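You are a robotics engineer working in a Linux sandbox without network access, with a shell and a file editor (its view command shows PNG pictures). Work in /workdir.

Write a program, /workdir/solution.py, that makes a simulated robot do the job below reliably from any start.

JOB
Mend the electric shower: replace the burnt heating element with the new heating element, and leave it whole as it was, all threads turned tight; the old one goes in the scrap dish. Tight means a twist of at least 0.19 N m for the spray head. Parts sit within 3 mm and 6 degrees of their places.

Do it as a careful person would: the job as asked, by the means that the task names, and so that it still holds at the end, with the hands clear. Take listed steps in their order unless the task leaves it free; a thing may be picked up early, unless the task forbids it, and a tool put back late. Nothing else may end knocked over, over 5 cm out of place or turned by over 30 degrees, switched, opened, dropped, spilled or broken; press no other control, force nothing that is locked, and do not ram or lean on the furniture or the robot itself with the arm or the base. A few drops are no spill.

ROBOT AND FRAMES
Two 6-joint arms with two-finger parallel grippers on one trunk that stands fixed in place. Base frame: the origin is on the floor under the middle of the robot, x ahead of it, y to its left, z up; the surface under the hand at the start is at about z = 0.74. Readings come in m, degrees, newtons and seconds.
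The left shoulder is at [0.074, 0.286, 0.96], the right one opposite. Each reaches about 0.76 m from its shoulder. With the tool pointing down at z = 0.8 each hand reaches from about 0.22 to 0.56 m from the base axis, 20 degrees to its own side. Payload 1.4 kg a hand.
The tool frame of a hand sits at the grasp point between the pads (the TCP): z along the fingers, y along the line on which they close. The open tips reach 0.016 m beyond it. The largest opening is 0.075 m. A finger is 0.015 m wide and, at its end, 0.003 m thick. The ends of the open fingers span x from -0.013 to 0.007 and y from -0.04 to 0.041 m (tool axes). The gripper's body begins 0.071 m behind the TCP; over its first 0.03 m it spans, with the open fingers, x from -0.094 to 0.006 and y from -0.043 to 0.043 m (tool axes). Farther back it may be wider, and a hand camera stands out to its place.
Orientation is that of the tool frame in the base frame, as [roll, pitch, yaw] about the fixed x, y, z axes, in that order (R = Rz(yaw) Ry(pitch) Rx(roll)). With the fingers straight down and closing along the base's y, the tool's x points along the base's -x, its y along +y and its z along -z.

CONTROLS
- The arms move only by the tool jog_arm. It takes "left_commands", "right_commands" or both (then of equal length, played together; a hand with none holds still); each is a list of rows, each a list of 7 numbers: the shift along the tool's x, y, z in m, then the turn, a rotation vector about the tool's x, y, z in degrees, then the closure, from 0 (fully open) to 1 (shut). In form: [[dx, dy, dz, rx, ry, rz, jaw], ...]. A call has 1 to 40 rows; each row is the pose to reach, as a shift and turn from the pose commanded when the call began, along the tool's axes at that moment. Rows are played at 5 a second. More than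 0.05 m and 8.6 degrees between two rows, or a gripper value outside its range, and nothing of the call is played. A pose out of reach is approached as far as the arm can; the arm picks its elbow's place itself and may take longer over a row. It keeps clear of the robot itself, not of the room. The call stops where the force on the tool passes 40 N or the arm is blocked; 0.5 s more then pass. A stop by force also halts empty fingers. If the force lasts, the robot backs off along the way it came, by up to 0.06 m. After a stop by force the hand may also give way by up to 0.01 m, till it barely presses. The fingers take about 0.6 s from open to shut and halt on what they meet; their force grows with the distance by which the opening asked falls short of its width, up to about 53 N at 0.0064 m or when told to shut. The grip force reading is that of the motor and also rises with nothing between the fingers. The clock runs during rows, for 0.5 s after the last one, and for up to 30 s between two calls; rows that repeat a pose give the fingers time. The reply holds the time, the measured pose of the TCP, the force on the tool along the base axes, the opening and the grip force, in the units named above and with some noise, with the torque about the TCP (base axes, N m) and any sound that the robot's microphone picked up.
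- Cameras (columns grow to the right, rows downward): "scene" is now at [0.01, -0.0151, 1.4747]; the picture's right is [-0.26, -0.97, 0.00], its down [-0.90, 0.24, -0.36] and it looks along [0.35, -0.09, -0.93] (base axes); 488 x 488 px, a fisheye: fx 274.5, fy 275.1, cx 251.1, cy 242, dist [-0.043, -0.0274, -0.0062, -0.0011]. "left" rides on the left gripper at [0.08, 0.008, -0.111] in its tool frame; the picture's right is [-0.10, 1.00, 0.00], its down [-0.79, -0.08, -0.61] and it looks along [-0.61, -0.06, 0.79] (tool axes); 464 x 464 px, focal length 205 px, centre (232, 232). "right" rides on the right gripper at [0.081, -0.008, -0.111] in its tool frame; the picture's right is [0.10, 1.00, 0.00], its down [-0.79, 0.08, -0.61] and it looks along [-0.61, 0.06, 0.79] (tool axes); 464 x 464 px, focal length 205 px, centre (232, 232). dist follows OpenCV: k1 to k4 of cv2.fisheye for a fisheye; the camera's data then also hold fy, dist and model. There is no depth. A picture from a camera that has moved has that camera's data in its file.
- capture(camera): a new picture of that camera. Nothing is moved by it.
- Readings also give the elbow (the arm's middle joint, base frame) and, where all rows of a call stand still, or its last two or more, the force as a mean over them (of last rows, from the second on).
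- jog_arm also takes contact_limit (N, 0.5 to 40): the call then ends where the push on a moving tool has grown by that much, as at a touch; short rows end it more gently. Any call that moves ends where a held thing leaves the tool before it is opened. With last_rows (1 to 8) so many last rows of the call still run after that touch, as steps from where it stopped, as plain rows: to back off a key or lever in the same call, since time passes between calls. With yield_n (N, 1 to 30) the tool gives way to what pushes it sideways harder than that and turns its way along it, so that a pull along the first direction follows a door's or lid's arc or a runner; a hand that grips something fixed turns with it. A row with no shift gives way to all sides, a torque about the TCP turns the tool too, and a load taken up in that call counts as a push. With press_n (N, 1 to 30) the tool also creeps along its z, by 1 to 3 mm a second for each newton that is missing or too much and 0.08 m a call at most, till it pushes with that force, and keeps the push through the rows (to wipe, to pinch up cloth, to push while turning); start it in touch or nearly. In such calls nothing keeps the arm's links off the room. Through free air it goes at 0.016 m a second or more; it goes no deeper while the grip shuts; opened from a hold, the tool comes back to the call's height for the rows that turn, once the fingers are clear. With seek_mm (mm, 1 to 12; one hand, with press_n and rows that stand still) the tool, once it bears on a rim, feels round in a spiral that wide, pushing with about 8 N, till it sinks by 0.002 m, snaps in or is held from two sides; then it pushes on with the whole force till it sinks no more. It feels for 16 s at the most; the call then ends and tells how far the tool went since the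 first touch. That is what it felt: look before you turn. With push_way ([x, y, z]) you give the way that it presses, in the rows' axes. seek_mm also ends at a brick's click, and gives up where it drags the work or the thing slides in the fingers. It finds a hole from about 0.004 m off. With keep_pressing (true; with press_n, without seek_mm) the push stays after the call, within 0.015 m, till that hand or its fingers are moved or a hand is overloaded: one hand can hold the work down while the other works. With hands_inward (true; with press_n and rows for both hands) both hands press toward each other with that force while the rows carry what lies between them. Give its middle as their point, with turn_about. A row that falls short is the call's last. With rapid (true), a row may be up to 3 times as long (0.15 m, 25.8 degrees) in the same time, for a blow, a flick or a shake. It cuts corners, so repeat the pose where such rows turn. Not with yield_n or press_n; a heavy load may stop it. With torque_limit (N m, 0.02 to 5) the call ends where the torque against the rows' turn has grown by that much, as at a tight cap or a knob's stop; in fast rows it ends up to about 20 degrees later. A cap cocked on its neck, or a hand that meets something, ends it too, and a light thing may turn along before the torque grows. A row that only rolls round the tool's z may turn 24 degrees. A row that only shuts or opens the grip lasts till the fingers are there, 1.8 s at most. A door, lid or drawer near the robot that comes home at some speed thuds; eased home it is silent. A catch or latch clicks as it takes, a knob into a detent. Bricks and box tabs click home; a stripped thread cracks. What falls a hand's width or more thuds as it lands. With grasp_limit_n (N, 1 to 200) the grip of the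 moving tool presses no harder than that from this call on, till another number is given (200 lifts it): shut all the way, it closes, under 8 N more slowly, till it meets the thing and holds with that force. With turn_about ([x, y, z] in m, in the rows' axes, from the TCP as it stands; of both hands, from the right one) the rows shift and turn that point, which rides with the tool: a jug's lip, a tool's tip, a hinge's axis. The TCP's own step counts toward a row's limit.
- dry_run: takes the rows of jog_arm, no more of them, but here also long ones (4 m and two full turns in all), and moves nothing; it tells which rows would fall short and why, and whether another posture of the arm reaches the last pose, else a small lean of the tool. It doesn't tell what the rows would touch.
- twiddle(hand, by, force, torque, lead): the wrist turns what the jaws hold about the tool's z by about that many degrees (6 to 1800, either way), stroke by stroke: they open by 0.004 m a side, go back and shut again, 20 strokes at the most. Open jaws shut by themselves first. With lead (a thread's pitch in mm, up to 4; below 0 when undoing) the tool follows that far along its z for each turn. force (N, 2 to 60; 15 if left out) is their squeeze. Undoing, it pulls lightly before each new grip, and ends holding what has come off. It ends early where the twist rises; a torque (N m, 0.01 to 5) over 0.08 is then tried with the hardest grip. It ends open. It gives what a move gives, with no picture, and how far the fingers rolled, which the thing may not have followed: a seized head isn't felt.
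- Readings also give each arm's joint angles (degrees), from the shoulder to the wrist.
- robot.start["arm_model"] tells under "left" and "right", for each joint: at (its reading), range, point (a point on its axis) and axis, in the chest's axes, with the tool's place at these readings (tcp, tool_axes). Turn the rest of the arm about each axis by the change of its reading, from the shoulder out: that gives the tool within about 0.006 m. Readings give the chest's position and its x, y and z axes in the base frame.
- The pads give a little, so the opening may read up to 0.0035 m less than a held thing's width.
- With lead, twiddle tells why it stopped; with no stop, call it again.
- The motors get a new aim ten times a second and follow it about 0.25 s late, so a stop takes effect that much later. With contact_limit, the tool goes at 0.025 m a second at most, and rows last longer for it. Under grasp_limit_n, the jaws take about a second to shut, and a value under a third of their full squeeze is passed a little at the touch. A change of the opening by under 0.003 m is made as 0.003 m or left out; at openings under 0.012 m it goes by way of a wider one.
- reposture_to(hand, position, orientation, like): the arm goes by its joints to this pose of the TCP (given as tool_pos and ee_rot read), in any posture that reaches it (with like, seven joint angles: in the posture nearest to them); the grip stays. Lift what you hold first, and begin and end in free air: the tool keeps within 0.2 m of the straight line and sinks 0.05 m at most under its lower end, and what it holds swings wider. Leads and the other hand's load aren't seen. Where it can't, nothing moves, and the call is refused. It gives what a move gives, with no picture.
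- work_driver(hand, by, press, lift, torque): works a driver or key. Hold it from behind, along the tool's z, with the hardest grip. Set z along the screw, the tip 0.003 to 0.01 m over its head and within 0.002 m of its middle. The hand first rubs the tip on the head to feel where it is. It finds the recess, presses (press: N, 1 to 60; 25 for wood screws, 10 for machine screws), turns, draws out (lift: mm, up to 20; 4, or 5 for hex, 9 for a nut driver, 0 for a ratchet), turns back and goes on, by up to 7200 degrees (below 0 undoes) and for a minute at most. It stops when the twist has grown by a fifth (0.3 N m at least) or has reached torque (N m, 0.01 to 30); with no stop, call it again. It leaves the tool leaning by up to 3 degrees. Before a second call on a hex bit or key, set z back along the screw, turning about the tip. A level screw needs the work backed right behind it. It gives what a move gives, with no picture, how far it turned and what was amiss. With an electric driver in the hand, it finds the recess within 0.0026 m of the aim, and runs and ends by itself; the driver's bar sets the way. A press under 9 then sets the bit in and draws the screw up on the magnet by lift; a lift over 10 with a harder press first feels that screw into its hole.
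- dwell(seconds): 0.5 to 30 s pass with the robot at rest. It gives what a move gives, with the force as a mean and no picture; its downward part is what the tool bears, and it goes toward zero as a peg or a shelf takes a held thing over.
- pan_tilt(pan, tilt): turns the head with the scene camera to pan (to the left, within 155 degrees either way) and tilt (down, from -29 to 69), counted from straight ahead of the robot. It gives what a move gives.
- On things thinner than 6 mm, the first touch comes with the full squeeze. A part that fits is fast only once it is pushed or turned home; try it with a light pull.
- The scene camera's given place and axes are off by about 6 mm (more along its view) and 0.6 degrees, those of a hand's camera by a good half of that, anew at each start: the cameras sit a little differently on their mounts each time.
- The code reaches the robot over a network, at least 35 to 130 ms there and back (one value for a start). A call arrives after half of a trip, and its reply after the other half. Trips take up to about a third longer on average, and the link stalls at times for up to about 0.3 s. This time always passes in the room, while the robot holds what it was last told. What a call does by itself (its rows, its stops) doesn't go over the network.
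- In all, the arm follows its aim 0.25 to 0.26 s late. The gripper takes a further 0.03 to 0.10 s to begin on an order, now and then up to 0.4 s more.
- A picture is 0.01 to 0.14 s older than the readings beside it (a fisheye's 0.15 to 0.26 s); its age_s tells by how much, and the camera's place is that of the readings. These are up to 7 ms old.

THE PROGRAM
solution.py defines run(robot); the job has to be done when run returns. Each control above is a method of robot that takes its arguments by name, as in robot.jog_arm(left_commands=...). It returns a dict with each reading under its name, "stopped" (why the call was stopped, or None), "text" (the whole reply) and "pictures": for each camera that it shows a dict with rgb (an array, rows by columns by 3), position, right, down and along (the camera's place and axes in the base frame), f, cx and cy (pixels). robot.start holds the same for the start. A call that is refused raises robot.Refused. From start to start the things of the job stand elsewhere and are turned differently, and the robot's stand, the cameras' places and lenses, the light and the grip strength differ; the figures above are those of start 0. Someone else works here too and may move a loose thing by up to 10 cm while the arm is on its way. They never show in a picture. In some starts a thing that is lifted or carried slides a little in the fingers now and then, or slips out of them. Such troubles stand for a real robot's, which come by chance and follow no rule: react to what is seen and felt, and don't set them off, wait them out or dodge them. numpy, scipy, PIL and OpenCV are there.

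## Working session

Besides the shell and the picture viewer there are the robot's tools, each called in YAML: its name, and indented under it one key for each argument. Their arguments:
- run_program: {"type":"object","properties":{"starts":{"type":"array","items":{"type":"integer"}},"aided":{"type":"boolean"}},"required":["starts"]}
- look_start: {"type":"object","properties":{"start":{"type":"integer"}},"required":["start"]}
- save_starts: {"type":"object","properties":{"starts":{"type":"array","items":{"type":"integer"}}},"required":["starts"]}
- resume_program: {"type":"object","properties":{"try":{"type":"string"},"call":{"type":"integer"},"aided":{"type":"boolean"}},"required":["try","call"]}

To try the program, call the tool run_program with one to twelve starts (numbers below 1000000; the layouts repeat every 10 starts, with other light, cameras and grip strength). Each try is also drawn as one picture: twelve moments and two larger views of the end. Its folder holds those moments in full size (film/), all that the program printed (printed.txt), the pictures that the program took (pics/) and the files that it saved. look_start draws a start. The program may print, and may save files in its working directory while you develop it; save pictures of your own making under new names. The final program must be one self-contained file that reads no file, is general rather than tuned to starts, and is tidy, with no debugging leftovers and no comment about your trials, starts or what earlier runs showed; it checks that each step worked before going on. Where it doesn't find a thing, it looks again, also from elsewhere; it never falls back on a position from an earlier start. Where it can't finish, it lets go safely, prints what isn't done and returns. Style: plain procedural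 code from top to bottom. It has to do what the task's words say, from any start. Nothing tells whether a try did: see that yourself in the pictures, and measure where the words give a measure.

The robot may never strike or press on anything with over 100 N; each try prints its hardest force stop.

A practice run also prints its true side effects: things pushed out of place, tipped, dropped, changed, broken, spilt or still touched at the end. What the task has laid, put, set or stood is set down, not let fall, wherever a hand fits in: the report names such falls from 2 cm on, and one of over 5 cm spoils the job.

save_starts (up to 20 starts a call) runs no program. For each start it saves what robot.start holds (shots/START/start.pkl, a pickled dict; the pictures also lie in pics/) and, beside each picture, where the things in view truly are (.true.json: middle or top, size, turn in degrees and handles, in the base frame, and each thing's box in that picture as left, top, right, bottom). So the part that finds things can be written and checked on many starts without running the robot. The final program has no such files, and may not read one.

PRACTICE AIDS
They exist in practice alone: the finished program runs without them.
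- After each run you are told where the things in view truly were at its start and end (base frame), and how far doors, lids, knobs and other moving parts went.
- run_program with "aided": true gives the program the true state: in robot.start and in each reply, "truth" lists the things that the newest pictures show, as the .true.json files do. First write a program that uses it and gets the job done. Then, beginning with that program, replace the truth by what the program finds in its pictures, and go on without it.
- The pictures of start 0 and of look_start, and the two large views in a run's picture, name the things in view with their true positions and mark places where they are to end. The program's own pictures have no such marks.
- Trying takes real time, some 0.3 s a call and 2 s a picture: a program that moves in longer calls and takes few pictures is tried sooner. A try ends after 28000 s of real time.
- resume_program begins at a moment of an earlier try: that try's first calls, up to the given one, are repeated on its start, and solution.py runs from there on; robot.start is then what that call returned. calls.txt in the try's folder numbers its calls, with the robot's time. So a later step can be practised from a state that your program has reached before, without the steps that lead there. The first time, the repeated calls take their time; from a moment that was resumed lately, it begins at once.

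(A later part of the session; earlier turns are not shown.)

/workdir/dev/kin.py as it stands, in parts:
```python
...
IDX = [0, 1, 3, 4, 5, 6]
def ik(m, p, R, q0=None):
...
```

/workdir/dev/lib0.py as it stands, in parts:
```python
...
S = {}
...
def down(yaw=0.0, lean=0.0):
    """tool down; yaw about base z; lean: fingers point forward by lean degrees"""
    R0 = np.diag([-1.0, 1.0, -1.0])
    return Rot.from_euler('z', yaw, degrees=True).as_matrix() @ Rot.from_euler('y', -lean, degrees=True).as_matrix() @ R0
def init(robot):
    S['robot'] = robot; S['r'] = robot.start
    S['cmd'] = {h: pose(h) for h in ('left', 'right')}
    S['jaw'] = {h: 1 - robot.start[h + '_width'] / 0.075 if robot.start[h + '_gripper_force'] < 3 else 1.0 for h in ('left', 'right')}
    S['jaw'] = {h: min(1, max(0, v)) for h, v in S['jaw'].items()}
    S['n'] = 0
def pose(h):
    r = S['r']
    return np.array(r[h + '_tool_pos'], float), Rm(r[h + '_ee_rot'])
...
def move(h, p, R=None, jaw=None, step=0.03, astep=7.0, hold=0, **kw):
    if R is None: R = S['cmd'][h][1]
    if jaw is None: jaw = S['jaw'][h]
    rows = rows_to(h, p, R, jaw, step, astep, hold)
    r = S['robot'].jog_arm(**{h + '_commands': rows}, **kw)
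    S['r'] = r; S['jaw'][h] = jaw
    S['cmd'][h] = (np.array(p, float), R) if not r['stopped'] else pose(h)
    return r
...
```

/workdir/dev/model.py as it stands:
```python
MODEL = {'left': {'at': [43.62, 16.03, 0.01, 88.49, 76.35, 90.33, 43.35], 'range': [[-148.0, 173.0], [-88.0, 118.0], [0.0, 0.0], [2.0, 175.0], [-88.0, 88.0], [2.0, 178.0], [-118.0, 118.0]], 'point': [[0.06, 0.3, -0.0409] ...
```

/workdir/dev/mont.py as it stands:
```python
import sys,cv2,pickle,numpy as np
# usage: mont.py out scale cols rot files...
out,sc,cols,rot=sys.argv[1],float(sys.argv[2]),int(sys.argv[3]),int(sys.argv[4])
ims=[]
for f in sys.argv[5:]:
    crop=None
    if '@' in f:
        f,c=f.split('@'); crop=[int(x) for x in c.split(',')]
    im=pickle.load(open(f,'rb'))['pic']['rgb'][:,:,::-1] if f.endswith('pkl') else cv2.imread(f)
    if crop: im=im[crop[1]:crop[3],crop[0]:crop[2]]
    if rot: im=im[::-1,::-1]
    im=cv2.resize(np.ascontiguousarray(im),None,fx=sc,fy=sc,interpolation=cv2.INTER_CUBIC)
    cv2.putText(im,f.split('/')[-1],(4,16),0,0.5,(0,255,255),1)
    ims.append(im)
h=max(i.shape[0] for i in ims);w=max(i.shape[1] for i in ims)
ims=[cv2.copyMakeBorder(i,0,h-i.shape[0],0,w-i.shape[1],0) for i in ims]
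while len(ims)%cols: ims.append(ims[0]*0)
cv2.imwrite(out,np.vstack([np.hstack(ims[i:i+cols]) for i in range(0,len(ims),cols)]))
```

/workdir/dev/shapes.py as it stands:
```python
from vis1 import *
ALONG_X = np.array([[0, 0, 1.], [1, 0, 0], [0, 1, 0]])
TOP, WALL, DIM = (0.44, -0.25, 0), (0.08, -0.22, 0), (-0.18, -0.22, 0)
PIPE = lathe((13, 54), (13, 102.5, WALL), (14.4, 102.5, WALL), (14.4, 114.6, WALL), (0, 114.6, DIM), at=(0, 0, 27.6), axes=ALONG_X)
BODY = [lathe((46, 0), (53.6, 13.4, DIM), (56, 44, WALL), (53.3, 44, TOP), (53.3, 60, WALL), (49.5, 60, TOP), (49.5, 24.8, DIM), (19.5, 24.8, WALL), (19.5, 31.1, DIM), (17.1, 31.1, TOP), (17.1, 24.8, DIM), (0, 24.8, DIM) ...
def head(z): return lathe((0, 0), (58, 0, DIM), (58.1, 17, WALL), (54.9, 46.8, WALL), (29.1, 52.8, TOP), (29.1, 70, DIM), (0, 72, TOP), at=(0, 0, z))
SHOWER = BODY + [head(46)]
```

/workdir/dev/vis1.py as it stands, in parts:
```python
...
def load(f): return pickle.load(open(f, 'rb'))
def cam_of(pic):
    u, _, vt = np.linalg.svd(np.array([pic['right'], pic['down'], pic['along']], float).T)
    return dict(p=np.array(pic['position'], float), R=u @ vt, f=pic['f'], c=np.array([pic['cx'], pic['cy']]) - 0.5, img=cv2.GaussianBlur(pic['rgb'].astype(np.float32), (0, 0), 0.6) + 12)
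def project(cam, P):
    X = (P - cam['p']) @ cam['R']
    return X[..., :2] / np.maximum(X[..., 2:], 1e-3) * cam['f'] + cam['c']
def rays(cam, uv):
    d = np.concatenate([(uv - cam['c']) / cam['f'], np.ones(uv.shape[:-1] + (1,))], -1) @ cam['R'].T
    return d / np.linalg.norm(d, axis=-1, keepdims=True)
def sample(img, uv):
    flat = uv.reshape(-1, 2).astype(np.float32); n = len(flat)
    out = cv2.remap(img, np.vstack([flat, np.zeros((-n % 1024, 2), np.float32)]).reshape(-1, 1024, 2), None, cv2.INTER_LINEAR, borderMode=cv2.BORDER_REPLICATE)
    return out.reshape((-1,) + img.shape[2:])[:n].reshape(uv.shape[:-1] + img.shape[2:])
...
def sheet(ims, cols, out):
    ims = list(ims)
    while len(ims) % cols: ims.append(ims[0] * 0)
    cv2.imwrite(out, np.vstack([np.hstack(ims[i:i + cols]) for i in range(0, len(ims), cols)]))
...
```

run_program:
  starts: [0,6,13]
  aided: true

```text
start 0: the program ran to its end; ended at 56 s after 40 calls; force stops 0; side effects: none; picture: runs/016_start0/film.png
truly, at the start (base frame, m): electric shower middle [0.537, -0.132, 0.77], turned -80.0 degrees; new heating element middle [0.512, -0.335, 0.771], turned -67.0 degrees; spray head middle [0.54, -0.15, 0.822], turned -80.0 degrees; scrap dish top [0.483, 0.173, 0.744], turned -76.0 degrees; card holder middle [0.512, -0.335, 0.747], turned -67.0 degrees; scrap dish middle [0.483, 0.173, 0.752], turned -76.0 degrees
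truly, at the end (base frame, m): electric shower middle [0.537, -0.132, 0.77], turned -80.0 degrees; new heating element middle [0.512, -0.335, 0.771], turned -67.0 degrees; spray head middle [0.54, -0.15, 0.822], turned -80.0 degrees; scrap dish top [0.483, 0.173, 0.744], turned -76.0 degrees; card holder middle [0.512, -0.335, 0.747], turned -67.0 degrees; scrap dish middle [0.483, 0.173, 0.752], turned -76.0 degrees; leaflet middle [0.805, -0.071, 0.873], turned -96.0 degrees
from 1.5 [ 0.15  0.49 -0.06  0.47  0.25  0.3 ] [-2.4 -0.2 -3. ] [1.0, 0.4, -0.2]
from -1.5 [-0.05 -0.35  0.1  -0.05 -0.04 -0.2 ] [ 0.2 -0.4  1.9] [-1.2, -0.1, -0.6]
from 1.5 [ 0.1   0.33  0.42 -0.05  0.27  0.45] [-2.4 -0.5 -4. ] [-2.0, -0.6, 0.1]
from -1.5 [-0.17 -0.36  0.17 -0.4  -0.24 -0.22] [ 1.4 -0.3  1.7] [-0.3, -0.2, 1.2]
step 0.05 [-0.16 -0.38  0.29 -0.41 -0.24 -0.2 ] [ 0.8 -0.4  1.3] [-0.8, 0.3, 0.0]
step 0.1 [-0.   -0.16  0.09  0.27  0.06 -0.24] [-1.3 -0.8  0.7] [-0.9, -0.1, -0.2]
step 0.2 [ 0.13 -0.1   0.15  0.34  0.25  0.28] [-2.2 -0.3  0. ] [3.5, 0.4, 0.6]
step 0.3 [ 0.1  -0.04  0.18  0.36  0.14  0.25] [-2.5 -0.3 -0.5] [-0.2, -0.3, 0.5]
step 0.5 [0.28 0.23 0.54 0.94 0.59 0.62] [-7.  -1.5 -3.7] [-0.5, 0.8, -0.3]
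step 0.3 [0.27 0.23 0.44 0.74 0.69 0.62] [-5.6 -1.4 -3.3] [-1.7, -0.4, 0.0]
step 0.2 [0.24 0.2  0.35 0.45 0.61 0.69] [-4.  -0.8 -2.8] [-0.7, -0.1, 0.1]
step 0.1 [0.27 0.27 0.14 0.29 0.55 0.32] [-2.4 -0.2 -2.4] [-0.7, 0.0, -0.1]
step 0 [-0.01  0.23 -0.26  0.23  0.21  0.05] [ 0.2 -0.6 -0.4] [-3.5, 0.0, -0.6]
step -0.1 [ 0.03  0.17 -0.73  0.36 -0.   -0.01] [1.8 0.8 2. ] [-2.0, -1.4, -0.2]
step -0.2 [-0.11  0.05 -0.24 -0.41 -0.18 -0.45] [2.9 0.3 0.7] [3.1, 1.8, 1.1]
step -0.4 [-0.29  0.08 -0.44 -0.43 -0.48 -0.43] [4.1 0.2 1.4] [0.1, 0.2, -0.8]
dither 1 [0.06 0.07 0.01 0.12 0.   0.02] [-0.8  0.2 -0.5] [0.6, 0.9, -0.3]
dither -1 [ 0.08  0.24 -0.37  0.13 -0.01 -0.07] [0.8 0.8 0. ] [1.4, 0.3, 0.9]
dither 0.5 [ 0.01  0.24  0.13 -0.18  0.01  0.07] [-0.3  0.  -2.2] [0.2, -0.1, 0.1]
dither -0.5 [-0.05  0.11 -0.24  0.23 -0.12 -0.1 ] [ 0.1 -0.1  0.3] [-0.4, -0.1, -0.4]
dwell [ 0.148  -0.0725  0.3   ]

start 6: the program ran to its end; ended at 56 s after 40 calls; force stops 0; side effects: none; picture: runs/016_start6/film.png
truly, at the start (base frame, m): electric shower middle [0.502, 0.048, 0.77], turned -88.0 degrees; new heating element middle [0.549, -0.175, 0.752], turned 57.0 degrees; spray head middle [0.502, 0.03, 0.822], turned -88.0 degrees; scrap dish top [0.475, 0.285, 0.744], turned -84.0 degrees; card holder middle [0.443, -0.194, 0.747], turned -93.0 degrees; scrap dish middle [0.475, 0.285, 0.752], turned -84.0 degrees
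truly, at the end (base frame, m): electric shower middle [0.502, 0.048, 0.77], turned -88.0 degrees; new heating element middle [0.549, -0.175, 0.752], turned 57.0 degrees; spray head middle [0.502, 0.03, 0.822], turned -88.0 degrees; scrap dish top [0.475, 0.285, 0.744], turned -84.0 degrees; card holder middle [0.443, -0.194, 0.747], turned -93.0 degrees; scrap dish middle [0.475, 0.285, 0.752], turned -84.0 degrees; leaflet middle [0.817, -0.025, 0.873], turned -94.0 degrees
from 1.5 [ 0.25  0.28  0.23 -0.01  0.42  0.09] [-1.6 -0.2 -3.1] [1.7, 0.3, 0.4]
from -1.5 [-0.17 -0.52  0.3  -0.38 -0.46 -0.32] [0.8 0.3 2.6] [0.0, 0.5, -0.3]
from 1.5 [ 0.23  0.64  0.39 -0.03  0.41  0.07] [-2.4 -1.  -6.5] [0.7, 1.1, -0.4]
from -1.5 [-0.17 -0.36 -0.27 -0.27 -0.24 -0.22] [2.7 1.  3.9] [0.1, 0.2, 0.3]
step 0.05 [-0.17 -0.14  0.17 -0.13 -0.24 -0.22] [ 0.4 -0.7  0.3] [-0.6, -1.3, 0.7]
step 0.1 [-0.18 -0.15  0.53 -0.18 -0.24 -0.23] [-0.7 -1.6 -1.2] [1.2, 0.5, 0.6]
step 0.2 [-0.03 -0.06  0.42  0.13  0.04  0.22] [-1.9 -1.6 -1.4] [0.0, 0.1, -1.2]
step 0.3 [0.2  0.11 0.21 0.58 0.37 0.44] [-3.4 -1.5 -1.7] [-1.3, -0.3, 2.0]
step 0.5 [0.23 0.32 0.44 0.75 0.33 0.86] [-5.4 -2.2 -4.2] [0.6, 1.2, -0.1]
step 0.3 [0.21 0.33 0.49 0.38 0.27 0.45] [-4.2 -1.6 -4.6] [-0.3, 0.4, 0.4]
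step 0.2 [-0.04  0.22  0.8  -0.21  0.18  0.5 ] [-2.2 -2.2 -5.1] [4.0, 3.7, 1.3]
step 0.1 [ 0.13  0.3   0.51 -0.01  0.28  0.46] [-2.5 -1.2 -4.5] [-1.6, -1.4, -0.5]
step 0 [ 0.08  0.37  0.28 -0.05  0.2   0.03] [-1.3 -0.9 -4. ] [-1.8, -1.3, -1.1]
step -0.1 [-0.12  0.15  0.44 -0.59 -0.01 -0.07] [ 0.8 -0.6 -3.1] [-1.3, -0.4, -0.7]
step -0.2 [-0.1  -0.01  0.13 -0.72 -0.15 -0.25] [ 2.3  1.  -0.5] [-3.3, -2.5, -0.5]
step -0.4 [-0.31  0.01 -0.68 -0.33 -0.59 -0.45] [4.2 1.8 2.9] [-0.3, -0.4, -0.3]
dither 1 [-0.04  0.28 -0.25  0.17  0.1   0.  ] [ 0.4 -0.5 -1. ] [-0.8, -0.8, -0.8]
dither -1 [ 0.07  0.01 -0.04  0.03  0.22  0.11] [0.  0.  0.1] [-0.3, 0.6, -0.8]
dither 0.5 [ 0.    0.18  0.26 -0.04 -0.03 -0.15] [-1.  -0.8 -2.5] [-0.6, 0.3, -0.3]
dither -0.5 [-0.11  0.3  -0.42  0.22 -0.01 -0.07] [ 1.  -0.4 -0.4] [-0.6, -1.8, -0.7]
dwell [ 1.1303 -0.3742 -0.4   ]

start 13: the program ran to its end; ended at 58 s after 40 calls; force stops 0; side effects: none; picture: runs/016_start13/film.png
truly, at the start (base frame, m): electric shower middle [0.504, -0.083, 0.77], turned -94.0 degrees; new heating element middle [0.464, -0.263, 0.771], turned -89.0 degrees; spray head middle [0.503, -0.101, 0.822], turned -94.0 degrees; scrap dish top [0.486, 0.239, 0.744], turned -64.0 degrees; card holder middle [0.464, -0.263, 0.747], turned -89.0 degrees; scrap dish middle [0.486, 0.239, 0.752], turned -64.0 degrees
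truly, at the end (base frame, m): electric shower middle [0.504, -0.083, 0.77], turned -94.0 degrees; new heating element middle [0.464, -0.263, 0.771], turned -89.0 degrees; spray head middle [0.503, -0.101, 0.822], turned -94.0 degrees; scrap dish top [0.486, 0.239, 0.744], turned -64.0 degrees; card holder middle [0.464, -0.263, 0.747], turned -89.0 degrees; scrap dish middle [0.486, 0.239, 0.752], turned -64.0 degrees; leaflet middle [0.833, -0.1, 0.873], turned -91.0 degrees
from 1.5 [0.31 0.4  0.23 0.17 0.35 0.3 ] [-2.8  0.2 -3.5] [0.0, 0.9, -0.6]
from -1.5 [-0.09 -0.29  0.15 -0.26 -0.34 -0.2 ] [0.5 0.5 1.2] [-1.1, -0.1, -0.7]
from 1.5 [ 0.2   0.65 -0.12  0.57  0.31  0.09] [-2.6 -0.6 -3.6] [-0.1, 0.1, -0.4]
from -1.5 [-0.07 -0.1  -0.29  0.09 -0.21 -0.08] [1.1 0.6 1.9] [-0.2, 0.1, 0.3]
step 0.05 [ 0.02 -0.09 -0.19  0.08 -0.2   0.01] [0.4 1.  1.4] [0.7, 0.4, 0.1]
step 0.1 [ 0.03 -0.08  0.05  0.03 -0.2   0.02] [-0.6  0.6  0.3] [0.2, 0.3, 0.5]
step 0.2 [-0.12 -0.04  0.16  0.08 -0.15  0.26] [-1.  -0.6 -0.4] [-2.5, -0.9, -0.9]
step 0.3 [0.22 0.09 0.34 0.27 0.35 0.31] [-3.1 -0.6 -2. ] [0.1, 0.5, -0.2]
step 0.5 [0.38 0.16 0.65 0.6  0.71 0.76] [-6.1 -1.6 -3.7] [1.2, 0.2, -0.2]
step 0.3 [0.26 0.3  0.21 0.8  0.61 0.74] [-4.7 -1.5 -2.7] [-1.6, -0.3, -0.5]
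step 0.2 [0.26 0.33 0.18 0.4  0.59 0.55] [-3.  -0.8 -2.8] [0.1, 1.0, 0.0]
step 0.1 [ 0.08  0.27 -0.02  0.45  0.13  0.17] [-2.1 -0.6 -1.6] [1.2, -0.2, -0.2]
step 0 [ 0.16  0.4  -0.4   0.51  0.24  0.24] [-0.7  0.3 -0.8] [-0.6, -0.7, 0.3]
step -0.1 [ 0.06  0.13 -0.03 -0.1  -0.11 -0.05] [ 0.1  0.8 -0.7] [-2.9, -1.4, -0.4]
step -0.2 [ 0.14  0.04 -0.74 -0.1  -0.1   0.03] [3.4 2.9 2.9] [3.7, 1.4, -0.1]
step -0.4 [-0.2  -0.11 -0.56 -0.43 -0.54 -0.7 ] [4.6 1.7 3.1] [1.0, 1.4, -0.7]
dither 1 [ 0.07  0.08 -0.01  0.02 -0.07  0.16] [-0.5  0.7 -0.5] [-0.1, 0.6, 0.0]
dither -1 [-0.06 -0.03  0.16 -0.13 -0.11 -0.07] [-0.2 -0.2 -0.5] [-1.8, -1.4, -0.4]
dither 0.5 [ 0.02  0.07  0.03  0.19 -0.08  0.11] [-1.2 -0.  -0.6] [-0.9, 0.7, 0.2]
dither -0.5 [ 0.08 -0.02  0.13 -0.01  0.1  -0.03] [-0.7 -0.  -0.4] [-1.0, -0.3, -0.2]
dwell [-0.6809 -0.0235 -0.4   ]
```

```bash
cd /workdir/dev; cat > e14.py <<'E'
def run(robot):
    global MODEL
    init(robot); MODEL = robot.start['arm_model']; h = 'right'
    p = np.array([0.41, -0.12, 0.86]); R = down(25, 10); move(h, p + [0, 0, 0.11], R); move(h, p - [0.08, 0, 0], R); p = p - [0.08, 0, 0]
    q0 = ik(MODEL[h], p, R, S['r'][h + '_joint angles'])[0]
    def rep(tag):
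        q = ik(MODEL[h], *pose(h), q0)[0]; print(tag, S['r']['time'], (q - q0)[IDX].round(2), ((pose(h)[0] - p) * 1000).round(1), S['r'][h + '_wrist_force'])
    rep('arrive')
    for k in range(14):
        S['r'] = robot.dwell(seconds=0.5); rep('dwell')
    for k in range(14):
        move(h, p, R); rep('same')
    for k in range(8):
        move(h, p + [0, 0, 0.012], R); move(h, p, R, step=0.003); rep('peck')
E
cat kin.py model.py lib0.py e14.py > ../solution.py
```

```text
(no output)
```

run_program:
  starts: [6,13]
  aided: true

```text
start 6: the program ran to its end; ended at 47 s after 46 calls; force stops 0; side effects: none; picture: runs/017_start6/film.png
truly, at the start (base frame, m): electric shower middle [0.502, 0.048, 0.77], turned -88.0 degrees; new heating element middle [0.549, -0.175, 0.752], turned 57.0 degrees; spray head middle [0.502, 0.03, 0.822], turned -88.0 degrees; scrap dish top [0.475, 0.285, 0.744], turned -84.0 degrees; card holder middle [0.443, -0.194, 0.747], turned -93.0 degrees; scrap dish middle [0.475, 0.285, 0.752], turned -84.0 degrees
truly, at the end (base frame, m): electric shower middle [0.502, 0.048, 0.77], turned -88.0 degrees; new heating element middle [0.549, -0.175, 0.752], turned 57.0 degrees; spray head middle [0.502, 0.03, 0.822], turned -88.0 degrees; scrap dish top [0.475, 0.285, 0.744], turned -84.0 degrees; card holder middle [0.443, -0.194, 0.747], turned -93.0 degrees; scrap dish middle [0.475, 0.285, 0.752], turned -84.0 degrees
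.55 -0.47] [ 0.8 -0.6 -2.5] [1.1, 1.3, 0.6]
dwell 10.4 [-0.38  0.68 -0.27  0.03 -0.55 -0.47] [ 0.8 -0.6 -2.5] [0.8, -0.3, -0.2]
dwell 11.5 [-0.38  0.68 -0.27  0.03 -0.55 -0.47] [ 0.8 -0.6 -2.5] [1.4, 0.2, -0.2]
dwell 12.6 [-0.38  0.68 -0.27  0.03 -0.55 -0.47] [ 0.8 -0.6 -2.5] [0.8, -0.3, 0.3]
dwell 13.6 [-0.38  0.68 -0.27  0.03 -0.55 -0.47] [ 0.8 -0.6 -2.5] [0.3, 0.8, 0.1]
dwell 14.7 [-0.38  0.68 -0.27  0.03 -0.55 -0.47] [ 0.8 -0.6 -2.5] [0.3, 1.1, 0.3]
dwell 15.8 [-0.38  0.68 -0.27  0.03 -0.55 -0.47] [ 0.8 -0.6 -2.5] [0.8, -0.3, 0.8]
dwell 16.8 [-0.38  0.68 -0.27  0.03 -0.55 -0.47] [ 0.8 -0.6 -2.5] [0.3, 0.2, -0.3]
dwell 17.9 [-0.38  0.68 -0.27  0.03 -0.55 -0.47] [ 0.8 -0.6 -2.5] [1.1, 0.4, -0.2]
same 18.7 [-0.38  0.68 -0.27  0.03 -0.55 -0.47] [ 0.8 -0.6 -2.5] [1.3, -0.2, 0.1]
same 19.4 [-0.38  0.68 -0.27  0.03 -0.55 -0.47] [ 0.8 -0.6 -2.5] [1.3, 0.6, 0.1]
same 20.2 [-0.38  0.68 -0.27  0.03 -0.55 -0.47] [ 0.8 -0.6 -2.5] [1.3, 0.6, -0.1]
same 21.0 [-0.38  0.68 -0.27  0.03 -0.55 -0.47] [ 0.8 -0.6 -2.5] [0.6, 0.4, -0.2]
same 21.7 [-0.38  0.68 -0.27  0.03 -0.55 -0.47] [ 0.8 -0.6 -2.5] [0.6, 0.8, -0.1]
same 22.5 [-0.38  0.68 -0.27  0.03 -0.55 -0.47] [ 0.8 -0.6 -2.5] [1.0, -0.6, 0.3]
same 23.3 [-0.38  0.68 -0.27  0.03 -0.55 -0.47] [ 0.8 -0.6 -2.5] [0.4, 0.3, -0.5]
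same 24.0 [-0.38  0.68 -0.27  0.03 -0.55 -0.47] [ 0.8 -0.6 -2.5] [0.9, -0.3, 0.7]
same 24.8 [-0.38  0.68 -0.27  0.03 -0.55 -0.47] [ 0.8 -0.6 -2.5] [0.8, 0.0, -0.6]
same 25.6 [-0.38  0.68 -0.27  0.03 -0.55 -0.47] [ 0.8 -0.6 -2.5] [1.0, 0.0, 0.8]
same 26.4 [-0.38  0.68 -0.27  0.03 -0.55 -0.47] [ 0.8 -0.6 -2.5] [1.0, -0.1, 0.4]
same 27.1 [-0.38  0.68 -0.27  0.03 -0.55 -0.47] [ 0.8 -0.6 -2.5] [-0.1, 0.3, 0.3]
same 27.9 [-0.38  0.68 -0.27  0.03 -0.55 -0.47] [ 0.8 -0.6 -2.5] [0.9, -0.2, 0.8]
same 28.7 [-0.38  0.68 -0.27  0.03 -0.55 -0.47] [ 0.8 -0.6 -2.5] [0.9, 0.0, -1.2]
peck 31.0 [-0.23 -0.08 -0.37  0.27 -0.52 -0.23] [1.  0.7 1.9] [-0.4, -0.3, 0.7]
peck 33.3 [-0.01 -0.27 -0.36  0.66 -0.51 -0.01] [-0.9  1.1  2.9] [-1.9, -1.9, 1.1]
peck 35.6 [ 0.01 -0.03 -0.61  0.56 -0.49  0.01] [0.3 2.  2.6] [-0.1, -0.7, 1.0]
peck 38.0 [-0.07 -0.02 -0.56  0.52 -0.49  0.03] [0.5 1.6 2.4] [0.0, -0.4, 0.5]
peck 40.3 [-0.12 -0.12 -0.48  0.52 -0.6  -0.02] [0.2 1.4 2.6] [-0.2, 0.5, -0.3]
peck 42.6 [-0.1  -0.32 -0.29  0.42 -0.6  -0.1 ] [-0.2  1.2  2.9] [-0.4, 0.0, -0.3]
peck 45.0 [-0.27 -0.08 -0.48  0.48 -0.62 -0.17] [0.8 0.7 2.4] [-2.0, -0.8, 0.5]
peck 47.4 [-0.07 -0.23 -0.21  0.26 -0.59 -0.07] [-0.2  1.4  2.1] [-0.1, 0.0, 0.2]

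start 13: the program ran to its end; ended at 51 s after 46 calls; force stops 0; side effects: none; picture: runs/017_start13/film.png
truly, at the start (base frame, m): electric shower middle [0.504, -0.083, 0.77], turned -94.0 degrees; new heating element middle [0.464, -0.263, 0.771], turned -89.0 degrees; spray head middle [0.503, -0.101, 0.822], turned -94.0 degrees; scrap dish top [0.486, 0.239, 0.744], turned -64.0 degrees; card holder middle [0.464, -0.263, 0.747], turned -89.0 degrees; scrap dish middle [0.486, 0.239, 0.752], turned -64.0 degrees
truly, at the end (base frame, m): electric shower middle [0.504, -0.083, 0.77], turned -94.0 degrees; new heating element middle [0.464, -0.263, 0.771], turned -89.0 degrees; spray head middle [0.503, -0.101, 0.822], turned -94.0 degrees; scrap dish top [0.486, 0.239, 0.744], turned -64.0 degrees; card holder middle [0.464, -0.263, 0.747], turned -89.0 degrees; scrap dish middle [0.486, 0.239, 0.752], turned -64.0 degrees
.33 -0.03  0.05 -0.4  -0.24] [-0.9  0.2 -1.6] [1.1, 0.5, -0.3]
dwell 11.2 [-0.05  0.33 -0.03  0.05 -0.4  -0.24] [-0.9  0.2 -1.6] [1.8, 0.2, -0.1]
dwell 12.3 [-0.05  0.33 -0.03  0.05 -0.4  -0.24] [-0.9  0.2 -1.6] [0.8, 0.7, -0.9]
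dwell 13.5 [-0.05  0.33 -0.03  0.05 -0.4  -0.24] [-0.9  0.2 -1.6] [1.7, 0.2, 0.6]
dwell 14.6 [-0.05  0.33 -0.03  0.05 -0.4  -0.24] [-0.9  0.2 -1.6] [1.7, 1.3, 0.1]
dwell 15.7 [-0.05  0.33 -0.03  0.05 -0.4  -0.24] [-0.9  0.2 -1.6] [1.2, 0.9, 0.2]
dwell 16.9 [-0.05  0.33 -0.03  0.05 -0.4  -0.24] [-0.9  0.2 -1.6] [0.5, -0.1, -0.7]
dwell 18.0 [-0.05  0.33 -0.03  0.05 -0.4  -0.24] [-0.9  0.2 -1.6] [2.0, 0.7, 0.3]
dwell 19.1 [-0.05  0.33 -0.03  0.05 -0.4  -0.24] [-0.9  0.2 -1.6] [0.7, 0.2, 0.6]
same 20.0 [-0.05  0.33 -0.03  0.05 -0.4  -0.24] [-0.9  0.2 -1.6] [1.7, 1.2, -0.3]
same 20.8 [-0.05  0.33 -0.03  0.05 -0.4  -0.24] [-0.9  0.2 -1.6] [0.4, 0.9, -0.6]
same 21.7 [-0.05  0.33 -0.03  0.05 -0.4  -0.24] [-0.9  0.2 -1.6] [1.6, 0.6, 0.0]
same 22.5 [-0.05  0.33 -0.03  0.05 -0.4  -0.24] [-0.9  0.2 -1.6] [1.2, -0.4, 0.1]
same 23.4 [-0.05  0.33 -0.03  0.05 -0.4  -0.24] [-0.9  0.2 -1.6] [0.9, 0.0, 0.5]
same 24.2 [-0.05  0.33 -0.03  0.05 -0.4  -0.24] [-0.9  0.2 -1.6] [1.6, 1.0, -0.7]
same 25.1 [-0.05  0.33 -0.03  0.05 -0.4  -0.24] [-0.9  0.2 -1.6] [1.1, 1.2, 0.3]
same 25.9 [-0.05  0.33 -0.03  0.05 -0.4  -0.24] [-0.9  0.2 -1.6] [1.1, 0.0, 0.0]
same 26.8 [-0.05  0.33 -0.03  0.05 -0.4  -0.24] [-0.9  0.2 -1.6] [0.6, 0.7, 0.3]
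same 27.6 [-0.05  0.33 -0.03  0.05 -0.4  -0.24] [-0.9  0.2 -1.6] [0.6, -0.1, -0.2]
same 28.5 [-0.05  0.33 -0.03  0.05 -0.4  -0.24] [-0.9  0.2 -1.6] [1.9, 0.6, 0.1]
same 29.3 [-0.05  0.33 -0.03  0.05 -0.4  -0.24] [-0.9  0.2 -1.6] [1.6, -0.4, -0.3]
same 30.2 [-0.05  0.33 -0.03  0.05 -0.4  -0.24] [-0.9  0.2 -1.6] [1.5, 0.6, 1.0]
same 31.0 [-0.05  0.33 -0.03  0.05 -0.4  -0.24] [-0.9  0.2 -1.6] [1.1, 0.8, 0.0]
peck 33.5 [-0.08 -0.34 -0.21  0.3  -0.42 -0.28] [0.2 0.8 2.7] [0.0, 0.5, 0.9]
peck 36.0 [-0.06 -0.51 -0.12  0.27 -0.38 -0.16] [0.  0.8 3.2] [-0.2, 0.1, 0.3]
peck 38.5 [-0.07 -0.5  -0.08  0.22 -0.38 -0.18] [0.  0.7 3. ] [-0.5, -0.2, 0.3]
peck 41.0 [ 0.06 -0.46 -0.11  0.21 -0.38 -0.15] [-0.3  1.4  2.9] [0.3, 0.8, 0.6]
peck 43.4 [-0.03 -0.59 -0.22  0.45 -0.38 -0.14] [-0.1  0.9  4. ] [0.6, 0.4, 0.0]
peck 45.9 [ 0.01 -0.31 -0.23  0.29 -0.38 -0.1 ] [0.  1.3 2.6] [0.7, 0.1, 0.3]
peck 48.4 [-0.14 -0.41 -0.18  0.33 -0.39 -0.15] [0.2 0.4 2.9] [-2.1, -0.5, 0.6]
peck 51.1 [ 0.03 -0.42 -0.18  0.25 -0.38 -0.17] [0.  1.4 3. ] [0.6, 0.0, 0.4]
```

```bash
cd /workdir/dev; cat > m7.py <<'E'
from shapes import *
from kin import *
import json, glob
def overhead(pic):
    c = cam_of(pic); f = 400.
    cam = dict(p=c['p'], R=np.array([[0, -1., 0], [-1, 0, 0], [0, 0, -1]]), f=f, c=np.array([232., 464]))
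    d = rays(cam, np.stack(np.meshgrid(np.arange(464.), np.arange(464.)), -1))
    uv = cv2.fisheye.projectPoints((d @ c['R']).reshape(-1, 1, 3), np.zeros(3), np.zeros(3), np.array([[pic['f'], 0, c['c'][0]], [0, pic['fy'], c['c'][1]], [0, 0, 1]]), np.array(pic['dist'], float))[0]
    cam['img'] = sample(c['img'], uv.reshape(464, 464, 2)); return cam
if __name__ == '__main__':
    ims = [np.clip(overhead(load(f'../runs/015_start{s}/scene0.pkl')['pic'])['img'] - 12, 0, 255).astype(np.uint8)[:, :, ::-1] for s in (0, 1, 6, 13)]
    ims += [np.clip(overhead(load(f'../shots/{s}/start.pkl')['pictures']['scene'])['img'] - 12, 0, 255).astype(np.uint8)[:, :, ::-1] for s in (4, 8)]
    sheet(ims, 3, '../tmp/m.png')
    m = load('../shots/0/start.pkl')['arm_model']['right']
    from lib0 import down
    for s in range(10):
        T = {}
        for f in glob.glob(f'../shots/{s}/pics/*.true.json') + glob.glob(f'../shots/{s+10}/pics/*.true.json'):
            j = json.load(open(f))
            for t in (j if isinstance(j, list) else j['things']):
                if 'centre' in t: T[t['name']] = t
        d = T['scrap dish']; c = np.array(d['centre']); v = c[:2] - [0.06, -0.3]; az = np.degrees(np.arctan2(v[1], v[0])); u = v / np.linalg.norm(v)
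        res = []
        for lean in (20, 30, 40, 45, 50):
            q, e = ik(m, np.r_[c[:2] - u * (0.02 + 0.04 * np.sin(np.radians(lean - 10))), 0.80], down(az, lean)); res.append((lean, int(q[3])) if e < 1 else '-')
        e = T['new heating element']
        print(s, d['centre'], d['yaw'], res, '| el', e['centre'], e['yaw'], e['tilt'], '| holder', T['card holder']['centre'][:2], T['card holder']['yaw'])
E
python3 m7.py
```

```text
0 [0.483, 0.173, 0.752] -76.0 ['-', (30, 39), (40, 69), (45, 79), (50, 87)] | el [0.512, -0.335, 0.771] -67.0 0 | holder [0.512, -0.335] -67.0
1 [0.508, 0.172, 0.752] -88.0 ['-', '-', (40, 61), (45, 72), (50, 80)] | el [0.526, -0.285, 0.752] -91.0 90 | holder [0.457, -0.311] -88.0
2 [0.525, 0.112, 0.752] -111.0 ['-', (30, 50), (40, 75), (45, 84), (50, 91)] | el [0.494, -0.371, 0.771] -103.0 0 | holder [0.494, -0.371] -103.0
3 [0.486, 0.239, 0.752] -64.0 ['-', '-', (40, 33), (45, 52), (50, 64)] | el [0.464, -0.263, 0.771] -89.0 0 | holder [0.464, -0.263] -89.0
4 [0.476, 0.182, 0.752] -101.0 ['-', (30, 36), (40, 68), (45, 78), (50, 86)] | el [0.417, -0.336, 0.752] 77.0 90 | holder [0.51, -0.271] -104.0
5 [0.505, 0.119, 0.752] -93.0 ['-', (30, 56), (40, 79), (45, 88), (50, 95)] | el [0.497, -0.357, 0.771] -100.0 0 | holder [0.497, -0.357] -100.0
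6 [0.475, 0.285, 0.752] -84.0 ['-', '-', '-', (45, 13), (50, 45)] | el [0.549, -0.174, 0.752] 57.0 90 | holder [0.443, -0.194] -93.0
7 [0.482, 0.206, 0.752] -78.0 ['-', '-', (40, 56), (45, 68), (50, 77)] | el [0.488, -0.265, 0.771] -115.0 0 | holder [0.488, -0.265] -115.0
8 [0.479, 0.195, 0.752] -90.0 ['-', (30, 13), (40, 62), (45, 73), (50, 81)] | el [0.361, -0.157, 0.752] -30.0 90 | holder [0.501, -0.256] -87.0
9 [0.505, 0.179, 0.752] -69.0 ['-', '-', (40, 59), (45, 70), (50, 79)] | el [0.473, -0.317, 0.771] -67.0 0 | holder [0.473, -0.317] -67.0
```

View /workdir/tmp/m.png

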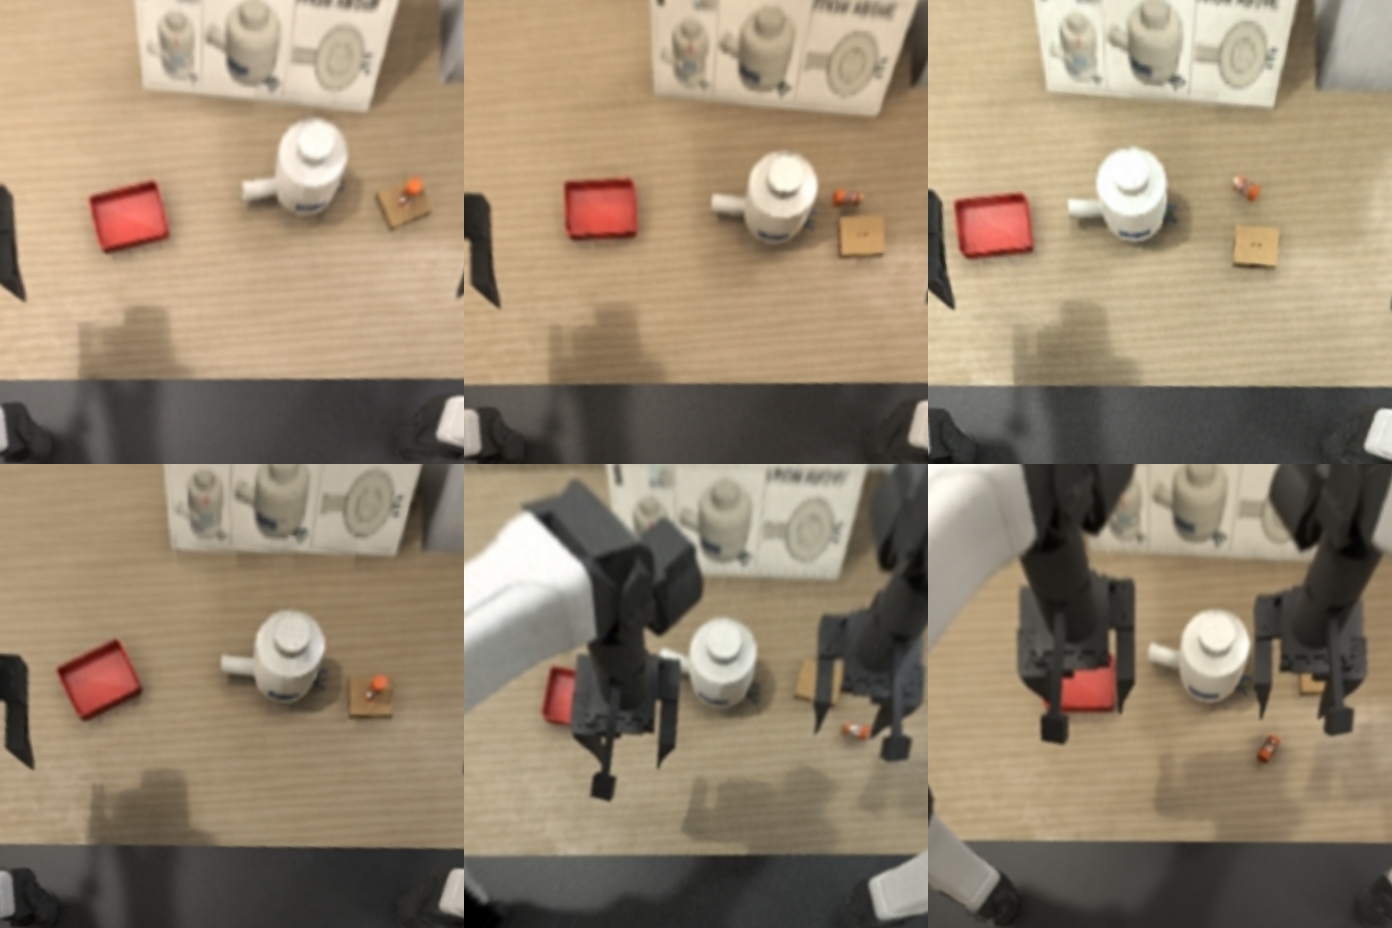

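```bash
cd /workdir/dev; cat > m8.py <<'E'
from m7 import *
ims = []
for f in [f'../runs/015_start{s}/scene0.pkl' for s in (0, 1, 6)] + ['../shots/8/start.pkl']:
    d = load(f); cam = overhead(d['pic'] if 'pic' in d else d['pictures']['scene'])
    c = np.log(cam['img']) @ MIX.T; c -= np.median(c[120:360].reshape(-1, 3), axis=0)
    ims += [cv2.cvtColor(np.clip(128 + c[100:380, :, k] * g, 0, 255).astype(np.uint8), cv2.COLOR_GRAY2BGR) for k, g in enumerate((150, 200, 500))]
    T = {t['name']: t for t in (d.get('truth') or []) if 'centre' in t}
    for n, t in T.items():
        P = np.array(t['centre']); P[2] = t['foot_top_z'][1] if n != 'scrap dish' else 0.745
        if n == 'card holder': P[0] -= 0.02
        uv = project(cam, P).round().astype(int)
        if n != 'leaflet' and 0 < uv[1] < 464 and 0 < uv[0] < 464: print(n, c[uv[1], uv[0]].round(2), end='; ')
    print()
sheet(ims, 3, '../tmp/m.png')
E
python3 m8.py; cd ..; ls runs/012_start5 runs/011_start5 | tr '\n' ' '
```

```text
electric shower [ 0.3  -0.24 -0.02]; new heating element [-0.21  0.45 -0.05]; spray head [ 0.34 -0.29 -0.01]; card holder [-0.32  0.26  0.03]; scrap dish [-0.17  0.51 -0.36]; 
electric shower [ 0.17 -0.23 -0.02]; new heating element [-0.18  0.06 -0.03]; spray head [ 0.44 -0.29 -0.01]; card holder [0.   0.21 0.03]; scrap dish [-0.14  0.47 -0.35]; 
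electric shower [ 0.05 -0.2  -0.02]; new heating element [-0.08  0.02  0.  ]; spray head [ 0.37 -0.3  -0.06]; scrap dish [-0.06  0.38 -0.29]; card holder [-0.01  0.22  0.04]; 

runs/011_start5: a0.pkl a1.pkl b0.pkl b1.pkl b2.pkl b3.pkl calls.txt film film.png l0.pkl pics printed.txt solution.py  runs/012_start5: calls.txt film film.png g0.pkl g1.pkl g2.pkl p0.pkl p1.pkl p2.pkl pics printed.txt q0.pkl q1.pkl s0.pkl s1.pkl s2.pkl s3.pkl s4.pkl solution.py 
```

View /workdir/tmp/m.png

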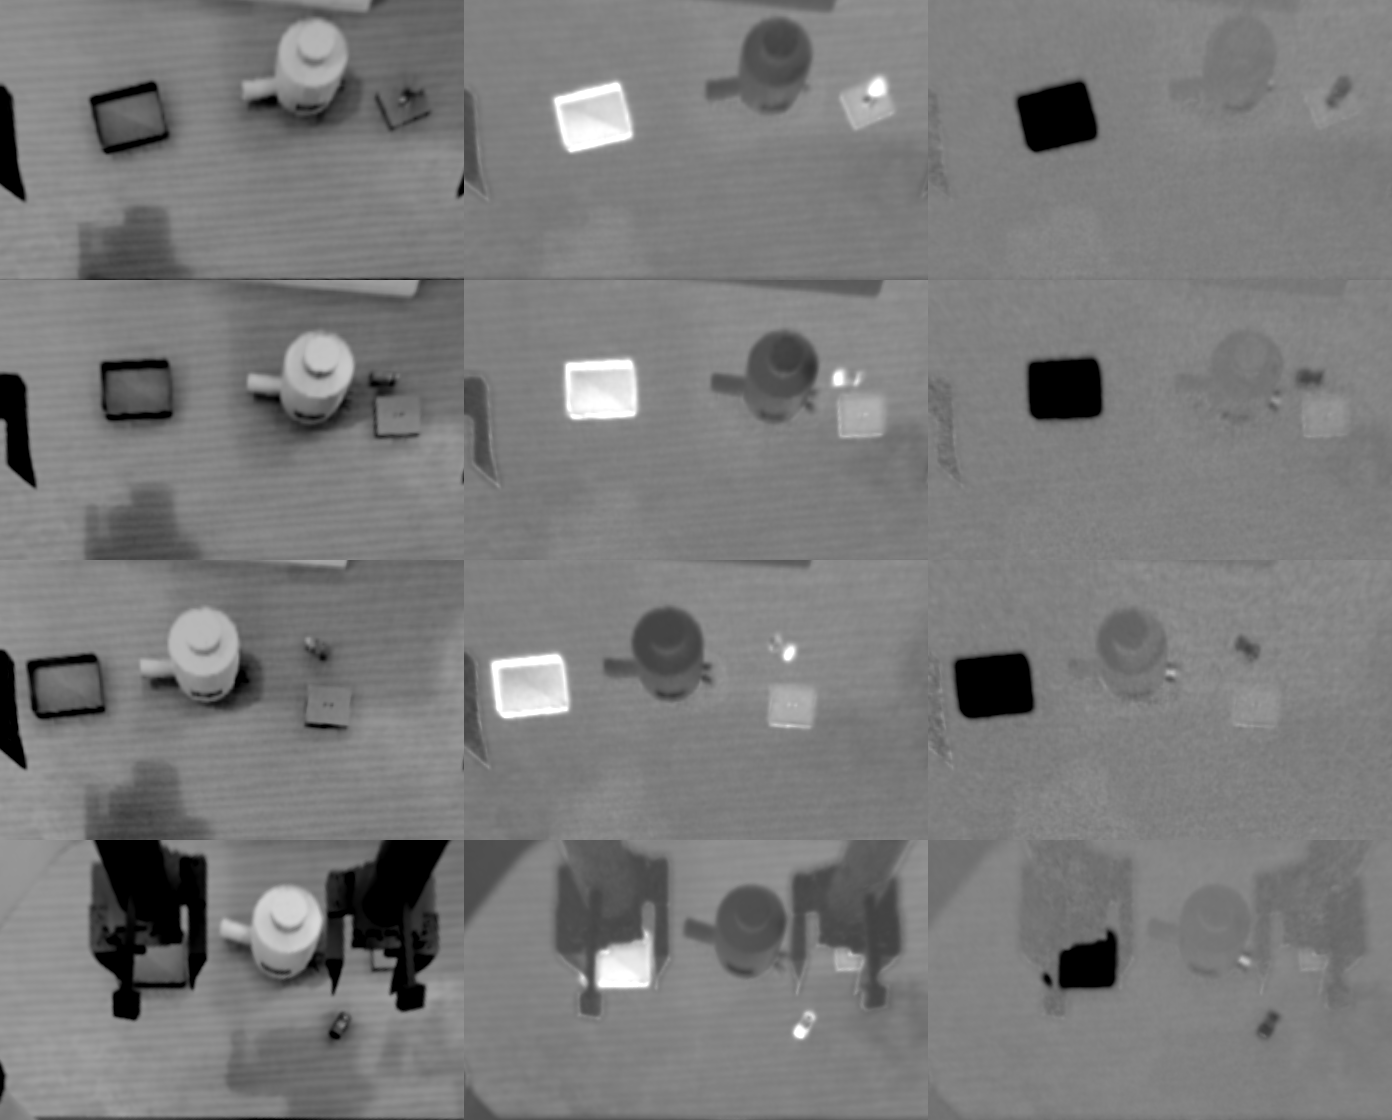

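```bash
cd /workdir; python3 dev/mont.py tmp/m.png 1.9 3 1 runs/007_start5/r3.pkl@110,60,350,300 runs/008_start5/b1.pkl@110,60,350,300 runs/011_start5/b1.pkl@110,60,350,300 runs/011_start5/b3.pkl@110,60,350,300 runs/012_start5/s1.pkl@110,60,350,300 runs/012_start5/p1.pkl@110,60,350,300 runs/012_start5/g0.pkl@110,60,350,300 runs/012_start5/g2.pkl@110,60,350,300 runs/012_start5/q1.pkl@110,60,350,300
```

```text
(no output)
```

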